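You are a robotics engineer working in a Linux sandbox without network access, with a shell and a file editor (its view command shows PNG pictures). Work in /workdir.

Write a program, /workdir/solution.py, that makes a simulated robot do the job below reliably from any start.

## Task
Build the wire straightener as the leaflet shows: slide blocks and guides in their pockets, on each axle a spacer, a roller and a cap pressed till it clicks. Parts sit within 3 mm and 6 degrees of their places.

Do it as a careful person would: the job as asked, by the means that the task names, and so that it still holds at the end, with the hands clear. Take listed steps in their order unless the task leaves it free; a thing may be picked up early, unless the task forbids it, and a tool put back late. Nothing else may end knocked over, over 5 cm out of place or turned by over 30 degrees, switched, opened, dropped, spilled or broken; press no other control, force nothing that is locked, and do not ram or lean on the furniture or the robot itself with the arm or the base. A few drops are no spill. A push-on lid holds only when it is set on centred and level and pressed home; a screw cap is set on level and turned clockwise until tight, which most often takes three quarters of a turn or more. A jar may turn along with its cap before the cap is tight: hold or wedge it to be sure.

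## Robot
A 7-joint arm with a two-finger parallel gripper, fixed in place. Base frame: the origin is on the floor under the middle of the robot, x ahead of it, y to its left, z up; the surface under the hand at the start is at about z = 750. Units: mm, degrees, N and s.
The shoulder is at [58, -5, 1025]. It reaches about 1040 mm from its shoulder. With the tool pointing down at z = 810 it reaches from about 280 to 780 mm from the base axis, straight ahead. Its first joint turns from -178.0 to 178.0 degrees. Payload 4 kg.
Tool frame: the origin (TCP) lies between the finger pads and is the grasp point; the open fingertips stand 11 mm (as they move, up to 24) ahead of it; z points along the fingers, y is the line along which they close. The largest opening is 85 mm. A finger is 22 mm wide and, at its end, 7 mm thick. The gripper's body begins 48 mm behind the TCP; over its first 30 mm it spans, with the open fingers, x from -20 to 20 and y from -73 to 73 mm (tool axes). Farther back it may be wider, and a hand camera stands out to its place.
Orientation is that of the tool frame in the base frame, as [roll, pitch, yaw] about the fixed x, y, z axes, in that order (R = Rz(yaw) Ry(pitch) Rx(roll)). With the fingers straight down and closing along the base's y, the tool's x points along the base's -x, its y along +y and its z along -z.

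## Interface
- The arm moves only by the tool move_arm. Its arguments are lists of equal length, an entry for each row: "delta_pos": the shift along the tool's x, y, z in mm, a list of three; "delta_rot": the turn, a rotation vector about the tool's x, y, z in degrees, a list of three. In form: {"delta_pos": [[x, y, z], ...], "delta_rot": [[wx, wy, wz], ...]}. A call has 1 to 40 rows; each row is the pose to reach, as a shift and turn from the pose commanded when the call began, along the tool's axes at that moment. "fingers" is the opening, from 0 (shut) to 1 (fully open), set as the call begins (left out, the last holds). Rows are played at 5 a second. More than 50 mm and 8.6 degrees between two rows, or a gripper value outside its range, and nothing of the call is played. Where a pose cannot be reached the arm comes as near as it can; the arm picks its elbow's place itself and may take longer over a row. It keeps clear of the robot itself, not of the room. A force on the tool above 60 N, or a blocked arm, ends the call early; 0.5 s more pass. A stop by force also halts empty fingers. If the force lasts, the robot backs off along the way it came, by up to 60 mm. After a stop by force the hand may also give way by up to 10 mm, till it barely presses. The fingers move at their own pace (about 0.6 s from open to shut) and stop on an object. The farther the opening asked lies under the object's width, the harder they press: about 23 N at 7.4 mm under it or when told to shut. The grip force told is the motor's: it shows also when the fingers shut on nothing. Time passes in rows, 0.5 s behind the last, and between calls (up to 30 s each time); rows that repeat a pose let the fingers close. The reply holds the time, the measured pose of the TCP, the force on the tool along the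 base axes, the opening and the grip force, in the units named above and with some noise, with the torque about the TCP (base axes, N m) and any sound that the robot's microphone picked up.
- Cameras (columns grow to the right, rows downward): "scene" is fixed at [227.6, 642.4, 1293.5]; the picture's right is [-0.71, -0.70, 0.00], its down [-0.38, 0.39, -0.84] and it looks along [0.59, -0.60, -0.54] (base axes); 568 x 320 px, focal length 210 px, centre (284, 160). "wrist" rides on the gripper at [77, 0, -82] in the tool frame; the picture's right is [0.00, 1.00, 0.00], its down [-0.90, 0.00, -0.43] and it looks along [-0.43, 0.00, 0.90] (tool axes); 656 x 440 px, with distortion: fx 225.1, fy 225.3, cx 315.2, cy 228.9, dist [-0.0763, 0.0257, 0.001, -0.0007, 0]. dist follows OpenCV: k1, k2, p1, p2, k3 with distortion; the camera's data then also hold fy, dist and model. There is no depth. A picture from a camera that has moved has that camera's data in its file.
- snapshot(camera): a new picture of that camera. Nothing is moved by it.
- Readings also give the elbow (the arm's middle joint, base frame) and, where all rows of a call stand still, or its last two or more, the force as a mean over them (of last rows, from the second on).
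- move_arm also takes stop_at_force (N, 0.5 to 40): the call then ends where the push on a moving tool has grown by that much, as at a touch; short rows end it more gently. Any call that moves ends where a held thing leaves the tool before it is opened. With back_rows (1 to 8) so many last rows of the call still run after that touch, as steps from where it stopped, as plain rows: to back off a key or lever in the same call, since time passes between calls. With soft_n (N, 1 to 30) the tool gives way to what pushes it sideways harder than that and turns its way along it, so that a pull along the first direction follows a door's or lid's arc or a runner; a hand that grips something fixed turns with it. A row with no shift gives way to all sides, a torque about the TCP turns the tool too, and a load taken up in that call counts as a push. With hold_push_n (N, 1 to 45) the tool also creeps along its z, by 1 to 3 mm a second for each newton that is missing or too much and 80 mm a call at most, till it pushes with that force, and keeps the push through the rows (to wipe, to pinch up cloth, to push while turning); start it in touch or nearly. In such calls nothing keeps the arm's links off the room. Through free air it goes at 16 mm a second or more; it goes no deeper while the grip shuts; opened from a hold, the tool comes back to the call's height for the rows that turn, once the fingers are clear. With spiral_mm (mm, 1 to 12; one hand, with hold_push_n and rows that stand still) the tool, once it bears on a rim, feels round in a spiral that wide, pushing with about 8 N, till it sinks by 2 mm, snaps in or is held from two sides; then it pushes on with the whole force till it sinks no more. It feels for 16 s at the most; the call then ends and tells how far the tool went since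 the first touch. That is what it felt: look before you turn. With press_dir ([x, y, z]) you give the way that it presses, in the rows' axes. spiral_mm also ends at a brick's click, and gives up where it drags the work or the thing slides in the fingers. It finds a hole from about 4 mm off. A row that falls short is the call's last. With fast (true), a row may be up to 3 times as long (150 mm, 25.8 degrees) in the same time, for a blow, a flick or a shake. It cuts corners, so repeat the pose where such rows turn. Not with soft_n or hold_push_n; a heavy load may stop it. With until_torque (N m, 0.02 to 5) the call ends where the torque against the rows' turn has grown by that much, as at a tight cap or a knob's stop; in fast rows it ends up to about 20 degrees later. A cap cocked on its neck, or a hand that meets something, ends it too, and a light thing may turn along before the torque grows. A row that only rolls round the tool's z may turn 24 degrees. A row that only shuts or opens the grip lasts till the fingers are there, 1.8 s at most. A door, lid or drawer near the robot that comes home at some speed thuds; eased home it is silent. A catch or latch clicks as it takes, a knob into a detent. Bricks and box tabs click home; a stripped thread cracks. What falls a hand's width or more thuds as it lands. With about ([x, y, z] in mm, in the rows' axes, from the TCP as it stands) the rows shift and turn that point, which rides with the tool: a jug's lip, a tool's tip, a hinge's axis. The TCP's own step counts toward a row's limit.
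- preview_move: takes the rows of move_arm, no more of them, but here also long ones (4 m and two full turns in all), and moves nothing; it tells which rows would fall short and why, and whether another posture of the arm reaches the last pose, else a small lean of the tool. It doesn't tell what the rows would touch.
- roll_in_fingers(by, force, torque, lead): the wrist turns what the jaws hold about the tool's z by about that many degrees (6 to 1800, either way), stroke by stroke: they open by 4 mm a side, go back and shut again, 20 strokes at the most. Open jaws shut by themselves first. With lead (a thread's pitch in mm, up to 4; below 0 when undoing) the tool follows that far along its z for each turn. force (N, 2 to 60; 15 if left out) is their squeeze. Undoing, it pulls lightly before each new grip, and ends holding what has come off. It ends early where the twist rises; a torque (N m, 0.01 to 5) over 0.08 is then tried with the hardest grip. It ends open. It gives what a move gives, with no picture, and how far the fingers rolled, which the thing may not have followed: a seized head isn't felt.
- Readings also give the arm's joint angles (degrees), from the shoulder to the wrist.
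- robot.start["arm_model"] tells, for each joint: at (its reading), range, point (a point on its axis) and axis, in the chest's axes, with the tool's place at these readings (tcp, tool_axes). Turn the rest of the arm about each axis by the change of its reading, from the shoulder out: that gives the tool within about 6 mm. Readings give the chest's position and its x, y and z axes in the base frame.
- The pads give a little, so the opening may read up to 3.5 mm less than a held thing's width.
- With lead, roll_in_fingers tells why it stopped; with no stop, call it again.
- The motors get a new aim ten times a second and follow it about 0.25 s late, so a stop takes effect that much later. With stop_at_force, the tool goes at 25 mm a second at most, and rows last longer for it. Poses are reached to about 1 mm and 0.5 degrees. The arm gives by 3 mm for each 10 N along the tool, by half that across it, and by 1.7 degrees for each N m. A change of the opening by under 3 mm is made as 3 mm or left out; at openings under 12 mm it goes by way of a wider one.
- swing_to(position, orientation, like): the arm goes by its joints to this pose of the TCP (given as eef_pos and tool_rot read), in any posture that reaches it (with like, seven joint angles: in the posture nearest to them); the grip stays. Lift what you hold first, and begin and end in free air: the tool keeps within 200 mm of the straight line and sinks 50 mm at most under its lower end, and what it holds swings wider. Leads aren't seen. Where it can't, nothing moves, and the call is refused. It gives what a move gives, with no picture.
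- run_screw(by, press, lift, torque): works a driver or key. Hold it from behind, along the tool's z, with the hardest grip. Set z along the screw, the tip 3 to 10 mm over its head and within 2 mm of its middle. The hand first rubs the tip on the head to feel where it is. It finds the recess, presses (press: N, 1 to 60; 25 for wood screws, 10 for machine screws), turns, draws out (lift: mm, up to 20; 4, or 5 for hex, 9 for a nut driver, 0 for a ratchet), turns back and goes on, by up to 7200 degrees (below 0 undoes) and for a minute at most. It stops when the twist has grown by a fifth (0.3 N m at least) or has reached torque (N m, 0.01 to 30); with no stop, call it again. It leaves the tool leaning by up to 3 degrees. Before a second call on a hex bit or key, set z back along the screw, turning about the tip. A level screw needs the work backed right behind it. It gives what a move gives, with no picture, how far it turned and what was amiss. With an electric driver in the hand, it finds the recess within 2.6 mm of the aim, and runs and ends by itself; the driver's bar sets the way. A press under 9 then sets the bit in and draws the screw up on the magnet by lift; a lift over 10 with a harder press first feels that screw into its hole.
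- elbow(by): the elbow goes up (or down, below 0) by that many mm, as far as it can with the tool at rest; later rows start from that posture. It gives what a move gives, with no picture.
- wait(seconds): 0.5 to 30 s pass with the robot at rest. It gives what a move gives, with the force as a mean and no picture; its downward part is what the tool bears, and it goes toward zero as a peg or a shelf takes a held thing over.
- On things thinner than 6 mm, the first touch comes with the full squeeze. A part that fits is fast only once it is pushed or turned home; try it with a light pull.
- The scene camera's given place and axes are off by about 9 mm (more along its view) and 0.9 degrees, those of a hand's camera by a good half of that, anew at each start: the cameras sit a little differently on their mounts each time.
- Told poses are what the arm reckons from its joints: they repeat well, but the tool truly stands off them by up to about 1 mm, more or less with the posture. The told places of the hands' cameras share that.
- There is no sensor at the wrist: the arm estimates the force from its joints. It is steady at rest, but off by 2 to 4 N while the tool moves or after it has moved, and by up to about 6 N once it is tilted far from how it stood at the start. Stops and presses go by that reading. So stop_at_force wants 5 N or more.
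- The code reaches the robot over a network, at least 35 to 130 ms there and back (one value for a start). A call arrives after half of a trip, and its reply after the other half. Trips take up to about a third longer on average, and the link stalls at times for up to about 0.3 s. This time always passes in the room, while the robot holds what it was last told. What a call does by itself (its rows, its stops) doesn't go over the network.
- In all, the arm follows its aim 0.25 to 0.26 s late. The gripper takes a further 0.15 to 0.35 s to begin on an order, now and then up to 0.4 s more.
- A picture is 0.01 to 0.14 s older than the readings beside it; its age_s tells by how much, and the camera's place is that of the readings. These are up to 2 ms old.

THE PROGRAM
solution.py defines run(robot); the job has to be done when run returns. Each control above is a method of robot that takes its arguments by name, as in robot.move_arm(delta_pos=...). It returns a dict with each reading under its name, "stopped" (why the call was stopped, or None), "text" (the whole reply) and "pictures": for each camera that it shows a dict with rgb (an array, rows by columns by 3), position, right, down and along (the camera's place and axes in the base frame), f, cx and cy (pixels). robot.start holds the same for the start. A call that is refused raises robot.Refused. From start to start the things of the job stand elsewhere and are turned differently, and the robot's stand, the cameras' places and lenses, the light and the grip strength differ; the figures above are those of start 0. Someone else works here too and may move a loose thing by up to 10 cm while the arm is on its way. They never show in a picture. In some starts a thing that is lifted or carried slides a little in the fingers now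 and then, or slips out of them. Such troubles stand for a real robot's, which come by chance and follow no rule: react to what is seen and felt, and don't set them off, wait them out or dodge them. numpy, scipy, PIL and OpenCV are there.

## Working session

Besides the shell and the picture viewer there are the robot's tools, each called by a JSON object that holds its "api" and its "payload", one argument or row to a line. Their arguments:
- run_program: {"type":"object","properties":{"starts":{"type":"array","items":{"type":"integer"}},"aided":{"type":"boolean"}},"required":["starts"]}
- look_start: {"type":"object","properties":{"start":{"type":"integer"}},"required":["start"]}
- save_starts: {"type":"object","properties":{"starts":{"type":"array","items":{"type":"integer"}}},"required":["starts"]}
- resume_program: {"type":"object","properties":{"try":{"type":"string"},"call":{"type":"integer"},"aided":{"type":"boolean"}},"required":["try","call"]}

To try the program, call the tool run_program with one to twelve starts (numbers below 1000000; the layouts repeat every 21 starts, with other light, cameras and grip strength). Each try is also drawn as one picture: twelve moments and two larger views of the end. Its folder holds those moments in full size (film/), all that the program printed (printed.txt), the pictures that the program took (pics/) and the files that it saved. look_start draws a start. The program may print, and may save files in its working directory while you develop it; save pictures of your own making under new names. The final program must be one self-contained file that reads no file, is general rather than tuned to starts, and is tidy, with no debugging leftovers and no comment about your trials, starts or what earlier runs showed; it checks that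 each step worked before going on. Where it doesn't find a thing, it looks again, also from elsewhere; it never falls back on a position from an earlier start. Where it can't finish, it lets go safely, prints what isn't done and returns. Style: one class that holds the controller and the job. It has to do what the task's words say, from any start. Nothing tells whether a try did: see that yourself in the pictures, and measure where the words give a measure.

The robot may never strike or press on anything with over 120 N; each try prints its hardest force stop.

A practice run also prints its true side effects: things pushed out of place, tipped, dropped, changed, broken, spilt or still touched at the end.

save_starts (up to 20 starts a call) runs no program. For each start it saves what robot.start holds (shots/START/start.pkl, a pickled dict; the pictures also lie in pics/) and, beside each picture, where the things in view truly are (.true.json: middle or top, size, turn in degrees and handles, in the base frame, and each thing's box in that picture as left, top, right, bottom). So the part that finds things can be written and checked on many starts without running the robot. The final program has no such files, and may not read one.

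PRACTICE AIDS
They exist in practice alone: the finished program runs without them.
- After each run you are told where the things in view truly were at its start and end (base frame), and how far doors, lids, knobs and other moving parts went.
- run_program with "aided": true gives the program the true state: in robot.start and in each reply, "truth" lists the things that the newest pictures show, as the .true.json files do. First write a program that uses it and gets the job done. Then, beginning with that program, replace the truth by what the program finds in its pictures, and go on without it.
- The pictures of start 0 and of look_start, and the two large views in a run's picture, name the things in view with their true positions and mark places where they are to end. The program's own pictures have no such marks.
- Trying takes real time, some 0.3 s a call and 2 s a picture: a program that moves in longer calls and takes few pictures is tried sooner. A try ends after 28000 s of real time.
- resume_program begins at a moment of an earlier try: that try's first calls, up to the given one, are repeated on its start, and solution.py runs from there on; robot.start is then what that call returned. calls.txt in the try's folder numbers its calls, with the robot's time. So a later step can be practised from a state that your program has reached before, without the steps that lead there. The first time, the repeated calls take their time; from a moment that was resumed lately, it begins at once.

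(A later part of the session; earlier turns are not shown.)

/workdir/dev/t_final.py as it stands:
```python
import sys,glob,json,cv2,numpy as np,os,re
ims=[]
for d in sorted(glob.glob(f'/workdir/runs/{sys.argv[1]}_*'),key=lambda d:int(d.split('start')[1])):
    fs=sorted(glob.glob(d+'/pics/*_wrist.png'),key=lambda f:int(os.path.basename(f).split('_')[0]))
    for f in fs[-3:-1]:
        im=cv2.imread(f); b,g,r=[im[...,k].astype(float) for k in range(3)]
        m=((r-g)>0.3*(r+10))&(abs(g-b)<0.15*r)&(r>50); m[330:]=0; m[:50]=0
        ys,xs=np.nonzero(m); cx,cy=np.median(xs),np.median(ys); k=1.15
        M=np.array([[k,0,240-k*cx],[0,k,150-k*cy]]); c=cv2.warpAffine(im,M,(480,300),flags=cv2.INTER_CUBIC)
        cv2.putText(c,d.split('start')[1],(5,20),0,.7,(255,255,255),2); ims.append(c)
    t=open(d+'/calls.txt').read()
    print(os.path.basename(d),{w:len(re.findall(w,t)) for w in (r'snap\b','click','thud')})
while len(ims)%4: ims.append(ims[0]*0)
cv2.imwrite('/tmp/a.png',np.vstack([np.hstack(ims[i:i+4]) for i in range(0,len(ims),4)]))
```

View /tmp/a.png

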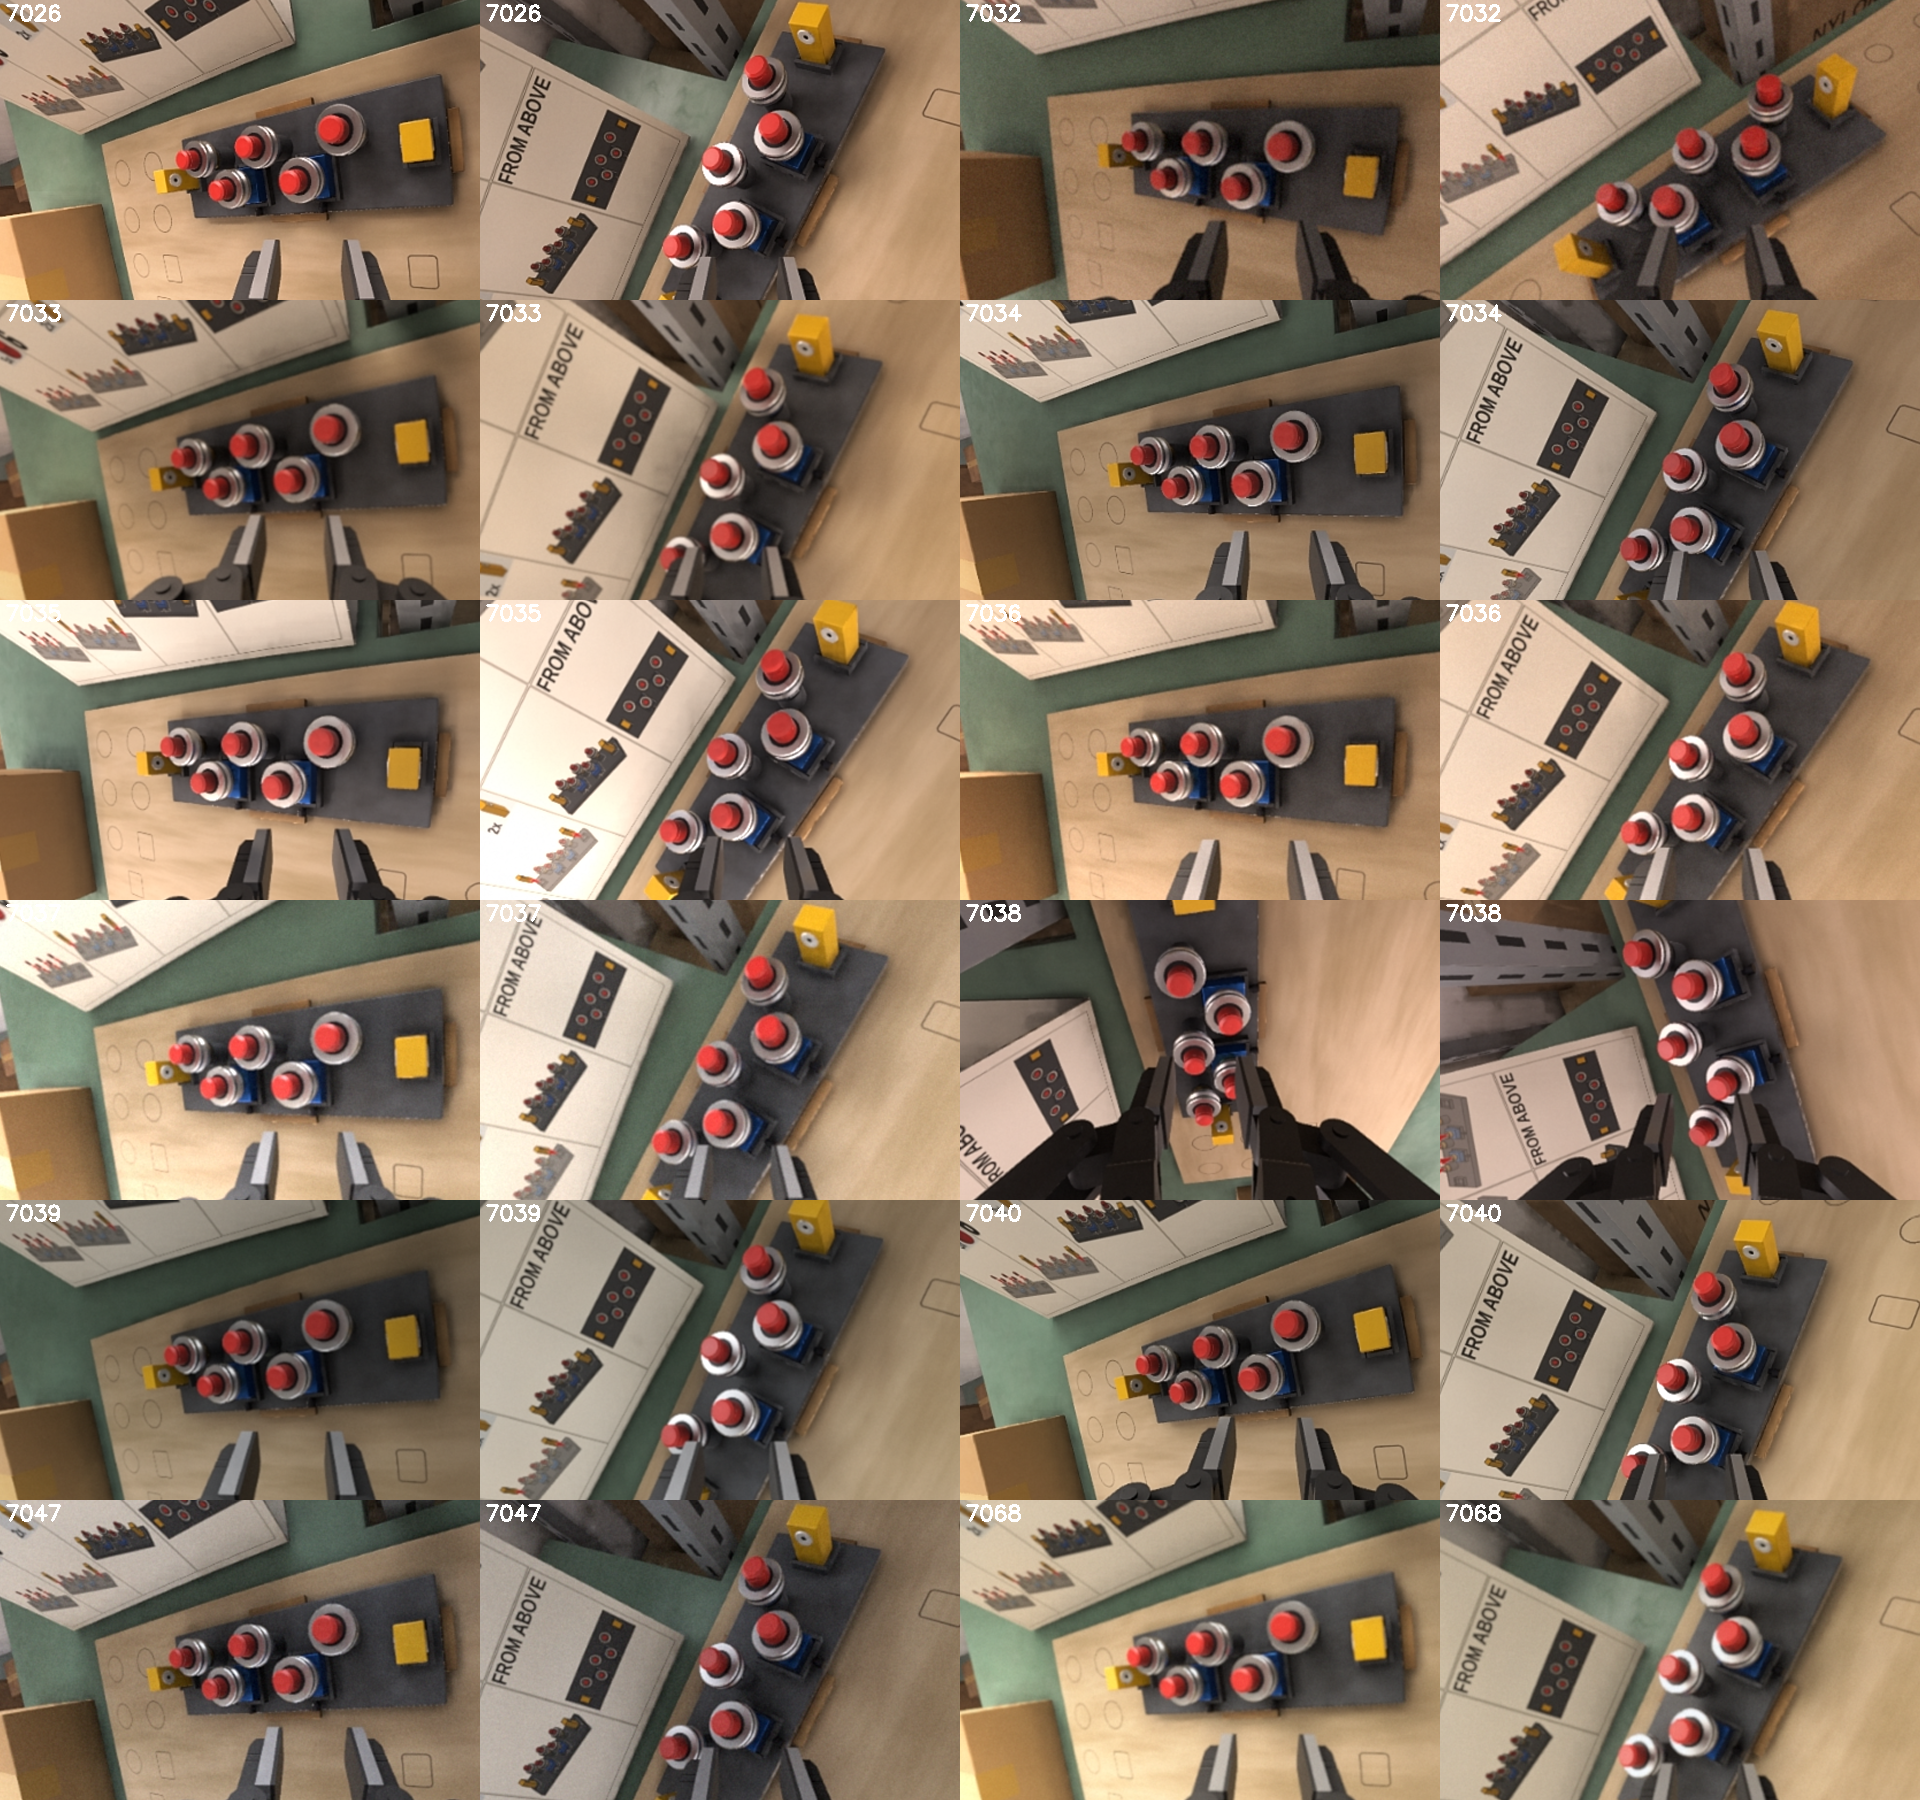

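{"api": "run_program", "payload": {
  "starts": [7041,7042,7043,7044,7045,7046,7048,7049,7050,7051,7052,7089]
}}

```text
start 7041: the program ran to its end; ended at 947 s after 520 calls; force stops 0; side effects: none; picture: runs/037_start7041/film.png
truly, at the start (base frame, mm): blue slide block middle [618.0, 232.0, 786.0], turned 59.0 degrees; blue slide block middle [549.0, 363.0, 786.0], turned -170.0 degrees; yellow wire guide middle [771.0, -23.0, 784.0], turned -62.0 degrees; yellow wire guide middle [611.0, 277.0, 784.0], turned 144.0 degrees; brass spacer middle [580.0, 170.0, 767.0], turned 124.0 degrees; grooved steel roller middle [665.0, 374.0, 768.0], turned -12.0 degrees; brass spacer middle [748.0, 32.0, 767.0], turned 134.0 degrees; grooved steel roller middle [711.0, 576.0, 762.0], turned -144.0 degrees; brass spacer middle [576.0, -13.0, 767.0], turned 62.0 degrees; grooved steel roller middle [537.0, 436.0, 768.0], turned -40.0 degrees; brass spacer middle [737.0, -154.0, 755.0], turned 59.0 degrees; grooved steel roller middle [569.0, 532.0, 768.0], turned 1.0 degrees; brass spacer middle [544.0, 110.0, 767.0], turned 178.0 degrees; grooved steel roller middle [723.0, 419.0, 768.0], turned -147.0 degrees; red axle cap middle [501.0, 273.0, 758.0], turned 93.0 degrees; red axle cap middle [610.0, 61.0, 768.0], turned 24.0 degrees
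truly, at the end (base frame, mm): blue slide block middle [772.0, 197.0, 800.0], turned 90.0 degrees; blue slide block middle [771.0, 263.0, 800.0], turned 90.0 degrees; yellow wire guide middle [786.0, 343.0, 798.0], turned -90.0 degrees; yellow wire guide middle [786.0, 118.0, 798.0], turned 90.0 degrees; grooved steel roller middle [772.0, 263.0, 810.0], turned 28.0 degrees; grooved steel roller middle [772.0, 198.0, 810.0], turned -47.0 degrees; grooved steel roller middle [801.0, 296.0, 810.0], turned -69.0 degrees; grooved steel roller middle [800.0, 230.0, 810.0], turned -56.0 degrees; grooved steel roller middle [801.0, 164.0, 810.0], turned -180.0 degrees; red axle cap middle [772.0, 197.0, 823.0], turned 124.0 degrees; red axle cap middle [800.0, 296.0, 823.0], turned 3.0 degrees; red axle cap middle [771.0, 263.0, 823.0], turned -51.0 degrees; red axle cap middle [800.0, 164.0, 823.0], turned -2.0 degrees; red axle cap middle [800.0, 230.0, 823.0], turned -31.0 degrees; straightener bed middle [786.0, 230.0, 793.0], turned -90.0 degrees; straightener kit board middle [685.0, 230.0, 759.0], turned -90.0 degrees
setback: the block isn't where it was
setback: the cap isn't where it was
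the straightener is built

start 7042: the program ran to its end; ended at 1019 s after 555 calls; force stops 0; side effects: none; picture: runs/037_start7042/film.png
truly, at the start (base frame, mm): blue slide block middle [550.0, 347.0, 786.0], turned -71.0 degrees; blue slide block middle [538.0, 202.0, 786.0], turned -24.0 degrees; yellow wire guide middle [498.0, 80.0, 784.0], turned -174.0 degrees; yellow wire guide middle [691.0, -267.0, 772.0], turned -4.0 degrees; brass spacer middle [482.0, -130.0, 767.0], turned -140.0 degrees; grooved steel roller middle [645.0, 225.0, 768.0], turned 177.0 degrees; brass spacer middle [730.0, -260.0, 759.0], turned 176.0 degrees; grooved steel roller middle [653.0, 297.0, 768.0], turned 39.0 degrees; brass spacer middle [604.0, -292.0, 755.0], turned 156.0 degrees; grooved steel roller middle [468.0, 147.0, 768.0], turned -38.0 degrees; brass spacer middle [819.0, -26.0, 759.0], turned 79.0 degrees; grooved steel roller middle [571.0, 267.0, 768.0], turned 11.0 degrees; brass spacer middle [547.0, 24.0, 767.0], turned 132.0 degrees; grooved steel roller middle [570.0, 147.0, 768.0], turned 180.0 degrees; red axle cap middle [605.0, -70.0, 768.0], turned -56.0 degrees; red axle cap middle [462.0, -2.0, 768.0], turned 127.0 degrees
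truly, at the end (base frame, mm): blue slide block middle [721.0, 47.0, 800.0], turned -90.0 degrees; blue slide block middle [721.0, 113.0, 800.0], turned -90.0 degrees; yellow wire guide middle [736.0, 192.0, 798.0], turned 90.0 degrees; yellow wire guide middle [736.0, -32.0, 798.0], turned 90.0 degrees; grooved steel roller middle [750.0, 14.0, 810.0], turned 123.0 degrees; grooved steel roller middle [722.0, 47.0, 810.0], turned 99.0 degrees; grooved steel roller middle [750.0, 146.0, 810.0], turned -26.0 degrees; grooved steel roller middle [721.0, 114.0, 810.0], turned 83.0 degrees; grooved steel roller middle [750.0, 80.0, 810.0], turned 152.0 degrees; red axle cap middle [750.0, 14.0, 823.0], turned -54.0 degrees; red axle cap middle [750.0, 146.0, 823.0], turned 92.0 degrees; red axle cap middle [750.0, 80.0, 823.0], turned 128.0 degrees; red axle cap middle [721.0, 113.0, 823.0], turned -146.0 degrees; red axle cap middle [721.0, 47.0, 823.0], turned -105.0 degrees; straightener bed middle [735.0, 80.0, 793.0], turned -90.0 degrees; straightener kit board middle [635.0, 80.0, 759.0], turned -90.0 degrees
setback: a swing was cut short: the held thing left the tool; the commanded pose is now the measured one
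setback: the spacer isn't where it was
setback: the grip on the guide is wrong
the straightener is built

start 7043: the program ran to its end; ended at 916 s after 515 calls; force stops 0; side effects: none; picture: runs/037_start7043/film.png
truly, at the start (base frame, mm): blue slide block middle [677.0, 298.0, 786.0], turned 141.0 degrees; blue slide block middle [522.0, 223.0, 786.0], turned 66.0 degrees; yellow wire guide middle [461.0, -64.0, 784.0], turned 5.0 degrees; yellow wire guide middle [735.0, -208.0, 784.0], turned 169.0 degrees; brass spacer middle [534.0, -136.0, 767.0], turned -24.0 degrees; grooved steel roller middle [791.0, 455.0, 756.0], turned 166.0 degrees; brass spacer middle [533.0, -227.0, 767.0], turned -132.0 degrees; grooved steel roller middle [522.0, 171.0, 768.0], turned -63.0 degrees; brass spacer middle [467.0, 84.0, 767.0], turned -161.0 degrees; grooved steel roller middle [627.0, 431.0, 756.0], turned 21.0 degrees; brass spacer middle [539.0, -58.0, 767.0], turned -143.0 degrees; grooved steel roller middle [553.0, 418.0, 764.0], turned 103.0 degrees; brass spacer middle [743.0, -118.0, 767.0], turned 90.0 degrees; grooved steel roller middle [488.0, 370.0, 768.0], turned 93.0 degrees; red axle cap middle [534.0, 75.0, 768.0], turned -119.0 degrees; red axle cap middle [532.0, -14.0, 768.0], turned -15.0 degrees
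truly, at the end (base frame, mm): blue slide block middle [721.0, 47.0, 800.0], turned 90.0 degrees; blue slide block middle [721.0, 113.0, 800.0], turned 90.0 degrees; yellow wire guide middle [735.0, 193.0, 798.0], turned 90.0 degrees; yellow wire guide middle [736.0, -32.0, 798.0], turned -90.0 degrees; grooved steel roller middle [722.0, 114.0, 810.0], turned 121.0 degrees; grooved steel roller middle [750.0, 80.0, 810.0], turned -52.0 degrees; grooved steel roller middle [750.0, 14.0, 810.0], turned -44.0 degrees; grooved steel roller middle [721.0, 48.0, 810.0], turned -136.0 degrees; grooved steel roller middle [750.0, 146.0, 810.0], turned 55.0 degrees; red axle cap middle [750.0, 80.0, 823.0], turned -162.0 degrees; red axle cap middle [750.0, 146.0, 823.0], turned 27.0 degrees; red axle cap middle [750.0, 14.0, 823.0], turned 136.0 degrees; red axle cap middle [721.0, 47.0, 823.0], turned 141.0 degrees; red axle cap middle [721.0, 113.0, 823.0], turned 165.0 degrees; straightener bed middle [735.0, 80.0, 793.0], turned -90.0 degrees; straightener kit board middle [635.0, 80.0, 759.0], turned -90.0 degrees
setback: the roller isn't where it was
the straightener is built

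start 7044: the program ran to its end; ended at 1118 s after 615 calls; force stops 0; side effects: none; picture: runs/037_start7044/film.png
truly, at the start (base frame, mm): blue slide block middle [549.0, 352.0, 786.0], turned -161.0 degrees; blue slide block middle [513.0, 488.0, 786.0], turned -155.0 degrees; yellow wire guide middle [500.0, 247.0, 784.0], turned -137.0 degrees; yellow wire guide middle [581.0, 270.0, 784.0], turned 73.0 degrees; brass spacer middle [601.0, -225.0, 755.0], turned -22.0 degrees; grooved steel roller middle [612.0, 390.0, 768.0], turned 168.0 degrees; brass spacer middle [617.0, 77.0, 767.0], turned 148.0 degrees; grooved steel roller middle [747.0, 351.0, 768.0], turned 147.0 degrees; brass spacer middle [650.0, -68.0, 767.0], turned 36.0 degrees; grooved steel roller middle [559.0, 414.0, 768.0], turned 89.0 degrees; brass spacer middle [747.0, -124.0, 767.0], turned -27.0 degrees; grooved steel roller middle [681.0, 522.0, 762.0], turned 139.0 degrees; grooved steel roller middle [568.0, 169.0, 768.0], turned 35.0 degrees; red axle cap middle [731.0, 21.0, 768.0], turned -10.0 degrees; red axle cap middle [513.0, 119.0, 768.0], turned -78.0 degrees; red axle cap middle [477.0, -28.0, 768.0], turned 142.0 degrees
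truly, at the end (base frame, mm): blue slide block middle [721.0, 147.0, 800.0], turned 90.0 degrees; blue slide block middle [721.0, 213.0, 800.0], turned 90.0 degrees; yellow wire guide middle [736.0, 292.0, 798.0], turned -90.0 degrees; yellow wire guide middle [735.0, 68.0, 798.0], turned 90.0 degrees; grooved steel roller middle [750.0, 114.0, 810.0], turned 130.0 degrees; grooved steel roller middle [721.0, 213.0, 810.0], turned -160.0 degrees; grooved steel roller middle [750.0, 247.0, 810.0], turned 56.0 degrees; grooved steel roller middle [721.0, 147.0, 810.0], turned -115.0 degrees; grooved steel roller middle [750.0, 180.0, 810.0], turned 49.0 degrees; red axle cap middle [721.0, 213.0, 823.0], turned -55.0 degrees; red axle cap middle [721.0, 147.0, 823.0], turned -154.0 degrees; red axle cap middle [750.0, 246.0, 823.0], turned 109.0 degrees; red axle cap middle [750.0, 180.0, 823.0], turned 99.0 degrees; red axle cap middle [750.0, 114.0, 823.0], turned 20.0 degrees; straightener bed middle [735.0, 180.0, 793.0], turned -90.0 degrees; straightener kit board middle [635.0, 180.0, 759.0], turned -90.0 degrees
setback: a swing was cut short: the held thing left the tool; the commanded pose is now the measured one
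setback: the cap slipped in the fingers, or out of them
the straightener is built

start 7045: the program ran to its end; ended at 948 s after 534 calls; force stops 0; side effects: none; picture: runs/037_start7045/film.png
truly, at the start (base frame, mm): blue slide block middle [481.0, 173.0, 786.0], turned -81.0 degrees; blue slide block middle [516.0, 541.0, 763.0], turned -97.0 degrees; yellow wire guide middle [515.0, 13.0, 784.0], turned 151.0 degrees; yellow wire guide middle [798.0, -131.0, 784.0], turned -114.0 degrees; brass spacer middle [542.0, 162.0, 767.0], turned -137.0 degrees; grooved steel roller middle [658.0, 296.0, 768.0], turned 83.0 degrees; brass spacer middle [727.0, -174.0, 755.0], turned -85.0 degrees; grooved steel roller middle [487.0, 414.0, 768.0], turned 9.0 degrees; brass spacer middle [554.0, -189.0, 755.0], turned 116.0 degrees; brass spacer middle [638.0, -147.0, 767.0], turned -125.0 degrees; grooved steel roller middle [534.0, 327.0, 768.0], turned -20.0 degrees; brass spacer middle [692.0, -113.0, 767.0], turned -93.0 degrees; grooved steel roller middle [469.0, 311.0, 768.0], turned -31.0 degrees; red axle cap middle [545.0, -70.0, 768.0], turned 116.0 degrees; red axle cap middle [775.0, -76.0, 768.0], turned -22.0 degrees; red axle cap middle [644.0, -51.0, 768.0], turned 161.0 degrees
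truly, at the end (base frame, mm): blue slide block middle [722.0, 213.0, 800.0], turned -90.0 degrees; blue slide block middle [722.0, 147.0, 800.0], turned 90.0 degrees; yellow wire guide middle [735.0, 292.0, 798.0], turned 90.0 degrees; yellow wire guide middle [736.0, 68.0, 798.0], turned -90.0 degrees; grooved steel roller middle [722.0, 213.0, 810.0], turned 136.0 degrees; grooved steel roller middle [750.0, 114.0, 810.0], turned -37.0 degrees; grooved steel roller middle [722.0, 147.0, 810.0], turned 17.0 degrees; grooved steel roller middle [751.0, 180.0, 810.0], turned -29.0 degrees; grooved steel roller middle [750.0, 246.0, 810.0], turned -23.0 degrees; red axle cap middle [750.0, 246.0, 823.0], turned -177.0 degrees; red axle cap middle [722.0, 147.0, 823.0], turned 53.0 degrees; red axle cap middle [722.0, 213.0, 823.0], turned -160.0 degrees; red axle cap middle [750.0, 180.0, 823.0], turned -57.0 degrees; red axle cap middle [750.0, 114.0, 823.0], turned 95.0 degrees; straightener bed middle [736.0, 180.0, 793.0], turned -90.0 degrees; straightener kit board middle [635.0, 180.0, 759.0], turned -90.0 degrees
setback: the spacer isn't where it was
the straightener is built

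start 7046: the program ran to its end; ended at 957 s after 531 calls; force stops 0; side effects: none; picture: runs/037_start7046/film.png
truly, at the start (base frame, mm): blue slide block middle [554.0, 170.0, 786.0], turned 111.0 degrees; blue slide block middle [590.0, 419.0, 786.0], turned 77.0 degrees; yellow wire guide middle [579.0, 248.0, 784.0], turned -4.0 degrees; yellow wire guide middle [640.0, -184.0, 758.0], turned 16.0 degrees; brass spacer middle [617.0, -259.0, 755.0], turned 154.0 degrees; grooved steel roller middle [611.0, 469.0, 768.0], turned -73.0 degrees; brass spacer middle [520.0, -135.0, 767.0], turned 130.0 degrees; grooved steel roller middle [571.0, 310.0, 768.0], turned -92.0 degrees; brass spacer middle [793.0, 25.0, 767.0], turned -72.0 degrees; grooved steel roller middle [501.0, 427.0, 768.0], turned -65.0 degrees; brass spacer middle [753.0, -204.0, 755.0], turned -5.0 degrees; grooved steel roller middle [668.0, 362.0, 768.0], turned 104.0 degrees; brass spacer middle [739.0, -136.0, 767.0], turned -143.0 degrees; grooved steel roller middle [532.0, 509.0, 768.0], turned 23.0 degrees; red axle cap middle [658.0, -214.0, 756.0], turned 125.0 degrees; red axle cap middle [623.0, -4.0, 768.0], turned 96.0 degrees
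truly, at the end (base frame, mm): blue slide block middle [721.0, 213.0, 800.0], turned 90.0 degrees; blue slide block middle [721.0, 148.0, 800.0], turned 90.0 degrees; yellow wire guide middle [736.0, 292.0, 798.0], turned -90.0 degrees; yellow wire guide middle [735.0, 68.0, 798.0], turned 90.0 degrees; grooved steel roller middle [721.0, 148.0, 810.0], turned -27.0 degrees; grooved steel roller middle [750.0, 115.0, 810.0], turned -120.0 degrees; grooved steel roller middle [750.0, 246.0, 810.0], turned -106.0 degrees; grooved steel roller middle [721.0, 213.0, 810.0], turned 153.0 degrees; grooved steel roller middle [750.0, 181.0, 810.0], turned -25.0 degrees; red axle cap middle [721.0, 213.0, 823.0], turned -166.0 degrees; red axle cap middle [750.0, 180.0, 823.0], turned 129.0 degrees; red axle cap middle [721.0, 148.0, 823.0], turned 114.0 degrees; red axle cap middle [750.0, 246.0, 823.0], turned -56.0 degrees; red axle cap middle [750.0, 114.0, 823.0], turned -134.0 degrees; straightener bed middle [735.0, 180.0, 793.0], turned -90.0 degrees; straightener kit board middle [635.0, 180.0, 759.0], turned -90.0 degrees
the straightener is built

start 7048: the program ran to its end; ended at 916 s after 533 calls; force stops 0; side effects: none; picture: runs/037_start7048/film.png
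truly, at the start (base frame, mm): blue slide block middle [619.0, 344.0, 786.0], turned -93.0 degrees; blue slide block middle [465.0, 305.0, 786.0], turned 93.0 degrees; yellow wire guide middle [631.0, 54.0, 784.0], turned -91.0 degrees; yellow wire guide middle [702.0, -22.0, 784.0], turned 23.0 degrees; brass spacer middle [608.0, 136.0, 767.0], turned -103.0 degrees; grooved steel roller middle [485.0, 429.0, 768.0], turned 68.0 degrees; brass spacer middle [719.0, 120.0, 767.0], turned -116.0 degrees; grooved steel roller middle [605.0, 406.0, 768.0], turned -102.0 degrees; grooved steel roller middle [664.0, 619.0, 763.0], turned -37.0 degrees; brass spacer middle [663.0, 88.0, 767.0], turned 28.0 degrees; grooved steel roller middle [487.0, 541.0, 768.0], turned -123.0 degrees; brass spacer middle [515.0, 175.0, 767.0], turned 22.0 degrees; red axle cap middle [498.0, 69.0, 768.0], turned -61.0 degrees; red axle cap middle [552.0, 179.0, 768.0], turned -132.0 degrees; red axle cap middle [570.0, 114.0, 768.0], turned 26.0 degrees; red axle cap middle [546.0, 42.0, 768.0], turned 109.0 degrees
truly, at the end (base frame, mm): blue slide block middle [722.0, 248.0, 800.0], turned -90.0 degrees; blue slide block middle [721.0, 313.0, 800.0], turned 90.0 degrees; yellow wire guide middle [736.0, 392.0, 798.0], turned -90.0 degrees; yellow wire guide middle [736.0, 169.0, 798.0], turned 90.0 degrees; grooved steel roller middle [750.0, 347.0, 810.0], turned 42.0 degrees; grooved steel roller middle [750.0, 280.0, 810.0], turned -144.0 degrees; grooved steel roller middle [721.0, 248.0, 810.0], turned 60.0 degrees; grooved steel roller middle [750.0, 214.0, 810.0], turned 174.0 degrees; grooved steel roller middle [722.0, 314.0, 810.0], turned 61.0 degrees; red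 axle cap middle [750.0, 346.0, 823.0], turned -96.0 degrees; red axle cap middle [750.0, 214.0, 823.0], turned -112.0 degrees; red axle cap middle [722.0, 248.0, 823.0], turned 152.0 degrees; red axle cap middle [750.0, 280.0, 823.0], turned 169.0 degrees; red axle cap middle [721.0, 313.0, 823.0], turned 36.0 degrees; straightener bed middle [736.0, 280.0, 793.0], turned -90.0 degrees; straightener kit board middle [635.0, 280.0, 759.0], turned -90.0 degrees
setback: a swing was cut short: the held thing left the tool; the commanded pose is now the measured one
setback: a swing was cut short: the held thing left the tool; the commanded pose is now the measured one
the straightener is built

start 7049: the program ran to its end; ended at 990 s after 547 calls; force stops 0; side effects: none; picture: runs/037_start7049/film.png
truly, at the start (base frame, mm): blue slide block middle [543.0, 248.0, 786.0], turned 141.0 degrees; blue slide block middle [478.0, 319.0, 786.0], turned 10.0 degrees; yellow wire guide middle [536.0, 373.0, 784.0], turned 16.0 degrees; yellow wire guide middle [463.0, 230.0, 784.0], turned 84.0 degrees; brass spacer middle [604.0, -155.0, 759.0], turned 0.0 degrees; grooved steel roller middle [602.0, 285.0, 768.0], turned -81.0 degrees; brass spacer middle [663.0, -63.0, 767.0], turned -59.0 degrees; grooved steel roller middle [455.0, 409.0, 765.0], turned 67.0 degrees; brass spacer middle [705.0, -184.0, 755.0], turned 27.0 degrees; grooved steel roller middle [636.0, 335.0, 768.0], turned 100.0 degrees; brass spacer middle [505.0, -103.0, 767.0], turned 42.0 degrees; grooved steel roller middle [516.0, 488.0, 768.0], turned -38.0 degrees; red axle cap middle [471.0, 72.0, 768.0], turned 64.0 degrees; red axle cap middle [468.0, 21.0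, 768.0], turned 94.0 degrees; red axle cap middle [603.0, -243.0, 756.0], turned 155.0 degrees; red axle cap middle [510.0, 101.0, 768.0], turned -33.0 degrees
truly, at the end (base frame, mm): blue slide block middle [721.0, 213.0, 800.0], turned 90.0 degrees; blue slide block middle [721.0, 147.0, 800.0], turned 90.0 degrees; yellow wire guide middle [736.0, 68.0, 798.0], turned -90.0 degrees; yellow wire guide middle [736.0, 292.0, 798.0], turned 90.0 degrees; grooved steel roller middle [750.0, 246.0, 810.0], turned -81.0 degrees; grooved steel roller middle [721.0, 147.0, 810.0], turned -119.0 degrees; grooved steel roller middle [750.0, 180.0, 810.0], turned 82.0 degrees; grooved steel roller middle [721.0, 213.0, 810.0], turned -160.0 degrees; grooved steel roller middle [750.0, 114.0, 810.0], turned -88.0 degrees; red axle cap middle [750.0, 246.0, 823.0], turned 16.0 degrees; red axle cap middle [750.0, 180.0, 823.0], turned 153.0 degrees; red axle cap middle [721.0, 147.0, 823.0], turned -147.0 degrees; red axle cap middle [750.0, 114.0, 823.0], turned 3.0 degrees; red axle cap middle [721.0, 213.0, 823.0], turned -58.0 degrees; straightener bed middle [735.0, 180.0, 793.0], turned -90.0 degrees; straightener kit board middle [635.0, 180.0, 759.0], turned -90.0 degrees
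setback: a swing was cut short: the held thing left the tool; the commanded pose is now the measured one
setback: the block slipped in the fingers, or out of them
setback: the cap isn't where it was
the straightener is built

start 7050: the program ran to its end; ended at 903 s after 510 calls; force stops 0; side effects: none; picture: runs/037_start7050/film.png
truly, at the start (base frame, mm): blue slide block middle [544.0, 264.0, 786.0], turned 47.0 degrees; blue slide block middle [561.0, 169.0, 786.0], turned -79.0 degrees; yellow wire guide middle [629.0, -74.0, 784.0], turned 88.0 degrees; yellow wire guide middle [507.0, -16.0, 784.0], turned 37.0 degrees; brass spacer middle [746.0, -27.0, 767.0], turned 176.0 degrees; grooved steel roller middle [598.0, 349.0, 768.0], turned -40.0 degrees; brass spacer middle [630.0, -278.0, 755.0], turned 160.0 degrees; grooved steel roller middle [794.0, 494.0, 756.0], turned -156.0 degrees; brass spacer middle [465.0, -231.0, 755.0], turned 63.0 degrees; grooved steel roller middle [468.0, 329.0, 768.0], turned 165.0 degrees; brass spacer middle [651.0, -138.0, 767.0], turned 71.0 degrees; grooved steel roller middle [581.0, 447.0, 768.0], turned 110.0 degrees; brass spacer middle [649.0, 56.0, 767.0], turned -176.0 degrees; grooved steel roller middle [487.0, 204.0, 768.0], turned -114.0 degrees; red axle cap middle [595.0, -70.0, 768.0], turned 26.0 degrees; red axle cap middle [646.0, -227.0, 756.0], turned -134.0 degrees
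truly, at the end (base frame, mm): blue slide block middle [721.0, 97.0, 800.0], turned 90.0 degrees; blue slide block middle [721.0, 163.0, 800.0], turned -90.0 degrees; yellow wire guide middle [736.0, 18.0, 798.0], turned 91.0 degrees; yellow wire guide middle [736.0, 242.0, 798.0], turned 90.0 degrees; grooved steel roller middle [722.0, 164.0, 810.0], turned 3.0 degrees; grooved steel roller middle [722.0, 96.0, 810.0], turned -118.0 degrees; grooved steel roller middle [750.0, 196.0, 810.0], turned 173.0 degrees; grooved steel roller middle [750.0, 64.0, 810.0], turned 72.0 degrees; grooved steel roller middle [750.0, 130.0, 810.0], turned -160.0 degrees; red axle cap middle [750.0, 130.0, 823.0], turned 104.0 degrees; red axle cap middle [721.0, 163.0, 823.0], turned 12.0 degrees; red axle cap middle [750.0, 64.0, 823.0], turned -133.0 degrees; red axle cap middle [721.0, 97.0, 823.0], turned -10.0 degrees; red axle cap middle [750.0, 196.0, 823.0], turned 97.0 degrees; straightener bed middle [735.0, 130.0, 793.0], turned -90.0 degrees; straightener kit board middle [635.0, 130.0, 759.0], turned -90.0 degrees
setback: the fingers met something over the cap
the straightener is built

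start 7051: the program ran to its end; ended at 792 s after 458 calls; force stops 0; side effects: none; picture: runs/037_start7051/film.png
truly, at the start (base frame, mm): blue slide block middle [505.0, 411.0, 786.0], turned 168.0 degrees; blue slide block middle [489.0, 472.0, 786.0], turned -22.0 degrees; yellow wire guide middle [635.0, 242.0, 784.0], turned -136.0 degrees; yellow wire guide middle [660.0, -127.0, 784.0], turned 154.0 degrees; brass spacer middle [525.0, -75.0, 767.0], turned 132.0 degrees; grooved steel roller middle [630.0, 350.0, 768.0], turned -26.0 degrees; brass spacer middle [507.0, -37.0, 767.0], turned -32.0 degrees; grooved steel roller middle [562.0, 531.0, 756.0], turned 59.0 degrees; brass spacer middle [748.0, -195.0, 755.0], turned 22.0 degrees; grooved steel roller middle [782.0, 404.0, 768.0], turned -108.0 degrees; brass spacer middle [706.0, -126.0, 767.0], turned 99.0 degrees; grooved steel roller middle [529.0, 316.0, 768.0], turned -59.0 degrees; brass spacer middle [487.0, -84.0, 767.0], turned -107.0 degrees; grooved steel roller middle [546.0, 252.0, 768.0], turned -105.0 degrees; red axle cap middle [803.0, -36.0, 768.0], turned 161.0 degrees; red axle cap middle [749.0, -129.0, 768.0], turned 35.0 degrees
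truly, at the end (base frame, mm): blue slide block middle [721.0, 148.0, 800.0], turned 90.0 degrees; blue slide block middle [721.0, 214.0, 800.0], turned -90.0 degrees; yellow wire guide middle [736.0, 292.0, 798.0], turned -90.0 degrees; yellow wire guide middle [736.0, 68.0, 798.0], turned 91.0 degrees; grooved steel roller middle [721.0, 214.0, 810.0], turned 28.0 degrees; grooved steel roller middle [750.0, 114.0, 810.0], turned 6.0 degrees; grooved steel roller middle [722.0, 148.0, 810.0], turned -45.0 degrees; grooved steel roller middle [750.0, 180.0, 810.0], turned -70.0 degrees; grooved steel roller middle [750.0, 247.0, 810.0], turned -97.0 degrees; red axle cap middle [721.0, 148.0, 823.0], turned 59.0 degrees; red axle cap middle [721.0, 214.0, 823.0], turned 74.0 degrees; red axle cap middle [750.0, 114.0, 823.0], turned 47.0 degrees; red axle cap middle [750.0, 180.0, 823.0], turned 74.0 degrees; red axle cap middle [750.0, 246.0, 823.0], turned 35.0 degrees; straightener bed middle [735.0, 180.0, 793.0], turned -90.0 degrees; straightener kit board middle [635.0, 180.0, 759.0], turned -90.0 degrees
the straightener is built

start 7052: the program ran to its end; ended at 887 s after 503 calls; force stops 0; side effects: none; picture: runs/037_start7052/film.png
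truly, at the start (base frame, mm): blue slide block middle [711.0, 582.0, 779.0], turned 21.0 degrees; blue slide block middle [574.0, 443.0, 786.0], turned 56.0 degrees; yellow wire guide middle [589.0, 155.0, 784.0], turned -36.0 degrees; yellow wire guide middle [630.0, -119.0, 772.0], turned -70.0 degrees; brass spacer middle [617.0, -39.0, 767.0], turned 103.0 degrees; grooved steel roller middle [499.0, 484.0, 768.0], turned 47.0 degrees; brass spacer middle [769.0, 24.0, 767.0], turned -17.0 degrees; grooved steel roller middle [511.0, 545.0, 768.0], turned -99.0 degrees; brass spacer middle [673.0, -95.0, 767.0], turned -21.0 degrees; grooved steel roller middle [475.0, 408.0, 768.0], turned 134.0 degrees; brass spacer middle [512.0, 119.0, 767.0], turned -141.0 degrees; grooved steel roller middle [543.0, 306.0, 768.0], turned 47.0 degrees; brass spacer middle [689.0, -55.0, 767.0], turned -136.0 degrees; grooved steel roller middle [764.0, 468.0, 768.0], turned -47.0 degrees; red axle cap middle [802.0, 75.0, 768.0], turned -85.0 degrees; red axle cap middle [431.0, 201.0, 758.0], turned -135.0 degrees
truly, at the end (base frame, mm): blue slide block middle [722.0, 198.0, 800.0], turned 90.0 degrees; blue slide block middle [722.0, 264.0, 800.0], turned 90.0 degrees; yellow wire guide middle [736.0, 342.0, 798.0], turned -90.0 degrees; yellow wire guide middle [736.0, 118.0, 798.0], turned -90.0 degrees; grooved steel roller middle [722.0, 264.0, 810.0], turned 68.0 degrees; grooved steel roller middle [751.0, 164.0, 810.0], turned -157.0 degrees; grooved steel roller middle [751.0, 296.0, 810.0], turned 125.0 degrees; grooved steel roller middle [751.0, 230.0, 810.0], turned 11.0 degrees; grooved steel roller middle [722.0, 198.0, 810.0], turned 10.0 degrees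; red axle cap middle [750.0, 164.0, 823.0], turned -44.0 degrees; red axle cap middle [722.0, 198.0, 823.0], turned -8.0 degrees; red axle cap middle [750.0, 230.0, 823.0], turned 95.0 degrees; red axle cap middle [722.0, 264.0, 823.0], turned -157.0 degrees; red axle cap middle [750.0, 296.0, 823.0], turned -41.0 degrees; straightener bed middle [736.0, 230.0, 793.0], turned -90.0 degrees; straightener kit board middle [635.0, 230.0, 759.0], turned -90.0 degrees
the straightener is built

start 7089: the program ran to its end; ended at 1145 s after 622 calls; force stops 0; side effects: none; picture: runs/037_start7089/film.png
truly, at the start (base frame, mm): blue slide block middle [722.0, 478.0, 780.0], turned -129.0 degrees; blue slide block middle [503.0, 419.0, 786.0], turned -3.0 degrees; yellow wire guide middle [776.0, -161.0, 784.0], turned 140.0 degrees; yellow wire guide middle [728.0, -191.0, 784.0], turned -40.0 degrees; brass spacer middle [638.0, -161.0, 767.0], turned -18.0 degrees; grooved steel roller middle [645.0, 301.0, 768.0], turned 40.0 degrees; grooved steel roller middle [635.0, 424.0, 768.0], turned 38.0 degrees; brass spacer middle [581.0, -24.0, 767.0], turned 17.0 degrees; grooved steel roller middle [517.0, 470.0, 763.0], turned -171.0 degrees; grooved steel roller middle [549.0, 216.0, 768.0], turned 176.0 degrees; brass spacer middle [627.0, -79.0, 767.0], turned 40.0 degrees; grooved steel roller middle [461.0, 315.0, 768.0], turned -129.0 degrees; red axle cap middle [752.0, -278.0, 756.0], turned 5.0 degrees; red axle cap middle [644.0, -239.0, 756.0], turned -80.0 degrees; red axle cap middle [438.0, -102.0, 756.0], turned -157.0 degrees; red axle cap middle [464.0, 84.0, 768.0], turned 104.0 degrees
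truly, at the end (base frame, mm): blue slide block middle [721.0, 97.0, 800.0], turned -90.0 degrees; blue slide block middle [721.0, 163.0, 800.0], turned -90.0 degrees; yellow wire guide middle [736.0, 242.0, 798.0], turned 89.0 degrees; yellow wire guide middle [736.0, 18.0, 798.0], turned -90.0 degrees; grooved steel roller middle [721.0, 98.0, 810.0], turned 106.0 degrees; grooved steel roller middle [750.0, 64.0, 810.0], turned -12.0 degrees; grooved steel roller middle [722.0, 163.0, 810.0], turned -148.0 degrees; grooved steel roller middle [750.0, 130.0, 810.0], turned 154.0 degrees; grooved steel roller middle [750.0, 196.0, 810.0], turned -112.0 degrees; red axle cap middle [721.0, 163.0, 823.0], turned 58.0 degrees; red axle cap middle [721.0, 97.0, 823.0], turned 130.0 degrees; red axle cap middle [750.0, 64.0, 823.0], turned 66.0 degrees; red axle cap middle [750.0, 196.0, 823.0], turned -165.0 degrees; red axle cap middle [750.0, 130.0, 823.0], turned 147.0 degrees; straightener bed middle [735.0, 130.0, 793.0], turned -90.0 degrees; straightener kit board middle [635.0, 130.0, 759.0], turned -90.0 degrees
setback: the roller isn't where it was
setback: a swing was cut short: the held thing left the tool; the commanded pose is now the measured one
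setback: a swing was cut short: the held thing left the tool; the commanded pose is now the measured one
setback: a swing was cut short: the held thing left the tool; the commanded pose is now the measured one
setback: a swing was cut short: the held thing left the tool; the commanded pose is now the measured one
the straightener is built
```

```bash
cd /workdir/dev; python t_final.py 037 >/dev/null; cd ..; cmp solution.py dev/final_v3.py && cmp solution.py runs/037_start7089/solution.py && echo same; grep -nE "open\(|pickle|truth|imwrite|imread|np\.load|print\(|sleep|TODO|debug" solution.py; awk 'length>120' solution.py; grep -nE "#" solution.py | cut -c1-150; python -m pyflakes solution.py 2>&1 | head; for d in runs/03[67]_*; do echo -n "$(basename $d): "; grep -cE "left the tool|slipped" $d/printed.txt; done | awk '$2>0' | wc -l; grep -l "fingers met" runs/03[67]_*/printed.txt; grep -l "is wrong" runs/03[67]_*/printed.txt; grep -l "isn't where" runs/03[67]_*/printed.txt | wc -l
```

```text
same
1487:                print(f"setback: {setback}")
1500:        print("not done: " + ", ".join(missing) if missing else "the straightener is built")
19:MOST_MISSES, MOST_TRIES, MOST_PRESSES, MOST_SETBACKS = 5, 12, 2, 45  # in a grip, for a slot, for a cap, in all
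21:# The arm and the hand.
30:LIFT = 45  # how far over a grip the hand arrives and leaves
31:CLEAR_HEIGHT = 150  # of the tool over the table, clear of the kit
32:FINGER_REACH = ([0, 17, 34, 51, 68, 85], [23.9, 24.1, 23.1, 20.6, 16.6, 10.7])  # opening, tips ahead of the TCP
34:# The kit. A part's origin is the middle of its body and its z is its axis; the bed's origin is under its middle.
42:SURVEY_ROW = (-350, -180, 0, 170, 320)  # where the camera looks, along the board
43:FREE_BEHIND = 35  # behind the board, up to the shelf and the leaflet
44:MAT = np.array([0.323, 0.368, 0.309])  # the bench mat's shares of red, green and blue in white light
45:GLARE = (240, 250)  # the pixel values at which a channel runs out of range
46:RING_RADII = (6.8, 10.2)  # the dark seal in a roller's face
47:EYELET_HEIGHT = 11.5  # above a guide's middle
48:# seat: height in the bed; entry: depth of its way in; rights: a tilt from which it still settles upright
117:# How far a fitted shape may shift (mm) and turn (degrees) from its first guess.
122:# Where a part is aimed, from its slot as seen, after each further miss.
131:        self.focus = self.target = None  # the place where a part is being fetched, and the slot that is being filled
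132:        self.lag = 0.0  # how far the tool is kept above the pose that the arm aims for
133:        self.off_centre = 0.0  # where the fingers meet, along the tool's y
137:        self.mount = np.eye(4)  # the camera's true pose in its told one
139:        self.white = np.ones(3)  # the gains that take out the camera's colour cast
145:        self.oriented = False  # whether the camera's place, the board and the bed are known
146:        self.stage = "block"  # the kind of part that is being fitted
148:        self.troubles = []  # the places where fetching a part went wrong
149:        self.misgrips = []  # the places and tool poses of picks that didn't work
156:    # ---------------------------------------------------------------- the arm
314:    # ---------------------------------------------------------------- room for the hand
420:    # ---------------------------------------------------------------- the hand camera
499:            classes["mirror"] = np.dstack([classes["steel"], ramp(warm, -0.025, 0.005)])  # steel, or anything not green
601:    # ---------------------------------------------------------------- fitting shapes to pictures
635:        # The bed's rim counts only where it is seen from inside, as elsewhere its shadow shows beside it.
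748:    # ---------------------------------------------------------------- finding things
785:            wood = (2 * ramp(warm - np.percentile(warm[seen], 10), 0.02, 0.06) - 1) * seen  # as against the mat
1029:    # ---------------------------------------------------------------- planning grips
1174:    # ---------------------------------------------------------------- handling parts
1204:            pose = plan.start  # close looks keep finding it there, so it is only hard to see from over the grip
1262:        costs += self.random.uniform(0, 0.3, len(costs))  # so that a way that is barred isn't tried again and again
1359:    # ---------------------------------------------------------------- the job
python3.13: No module named pyflakes
9
runs/036_start7035/printed.txt
runs/037_start7050/printed.txt
runs/036_start7033/printed.txt
runs/037_start7042/printed.txt
9
```

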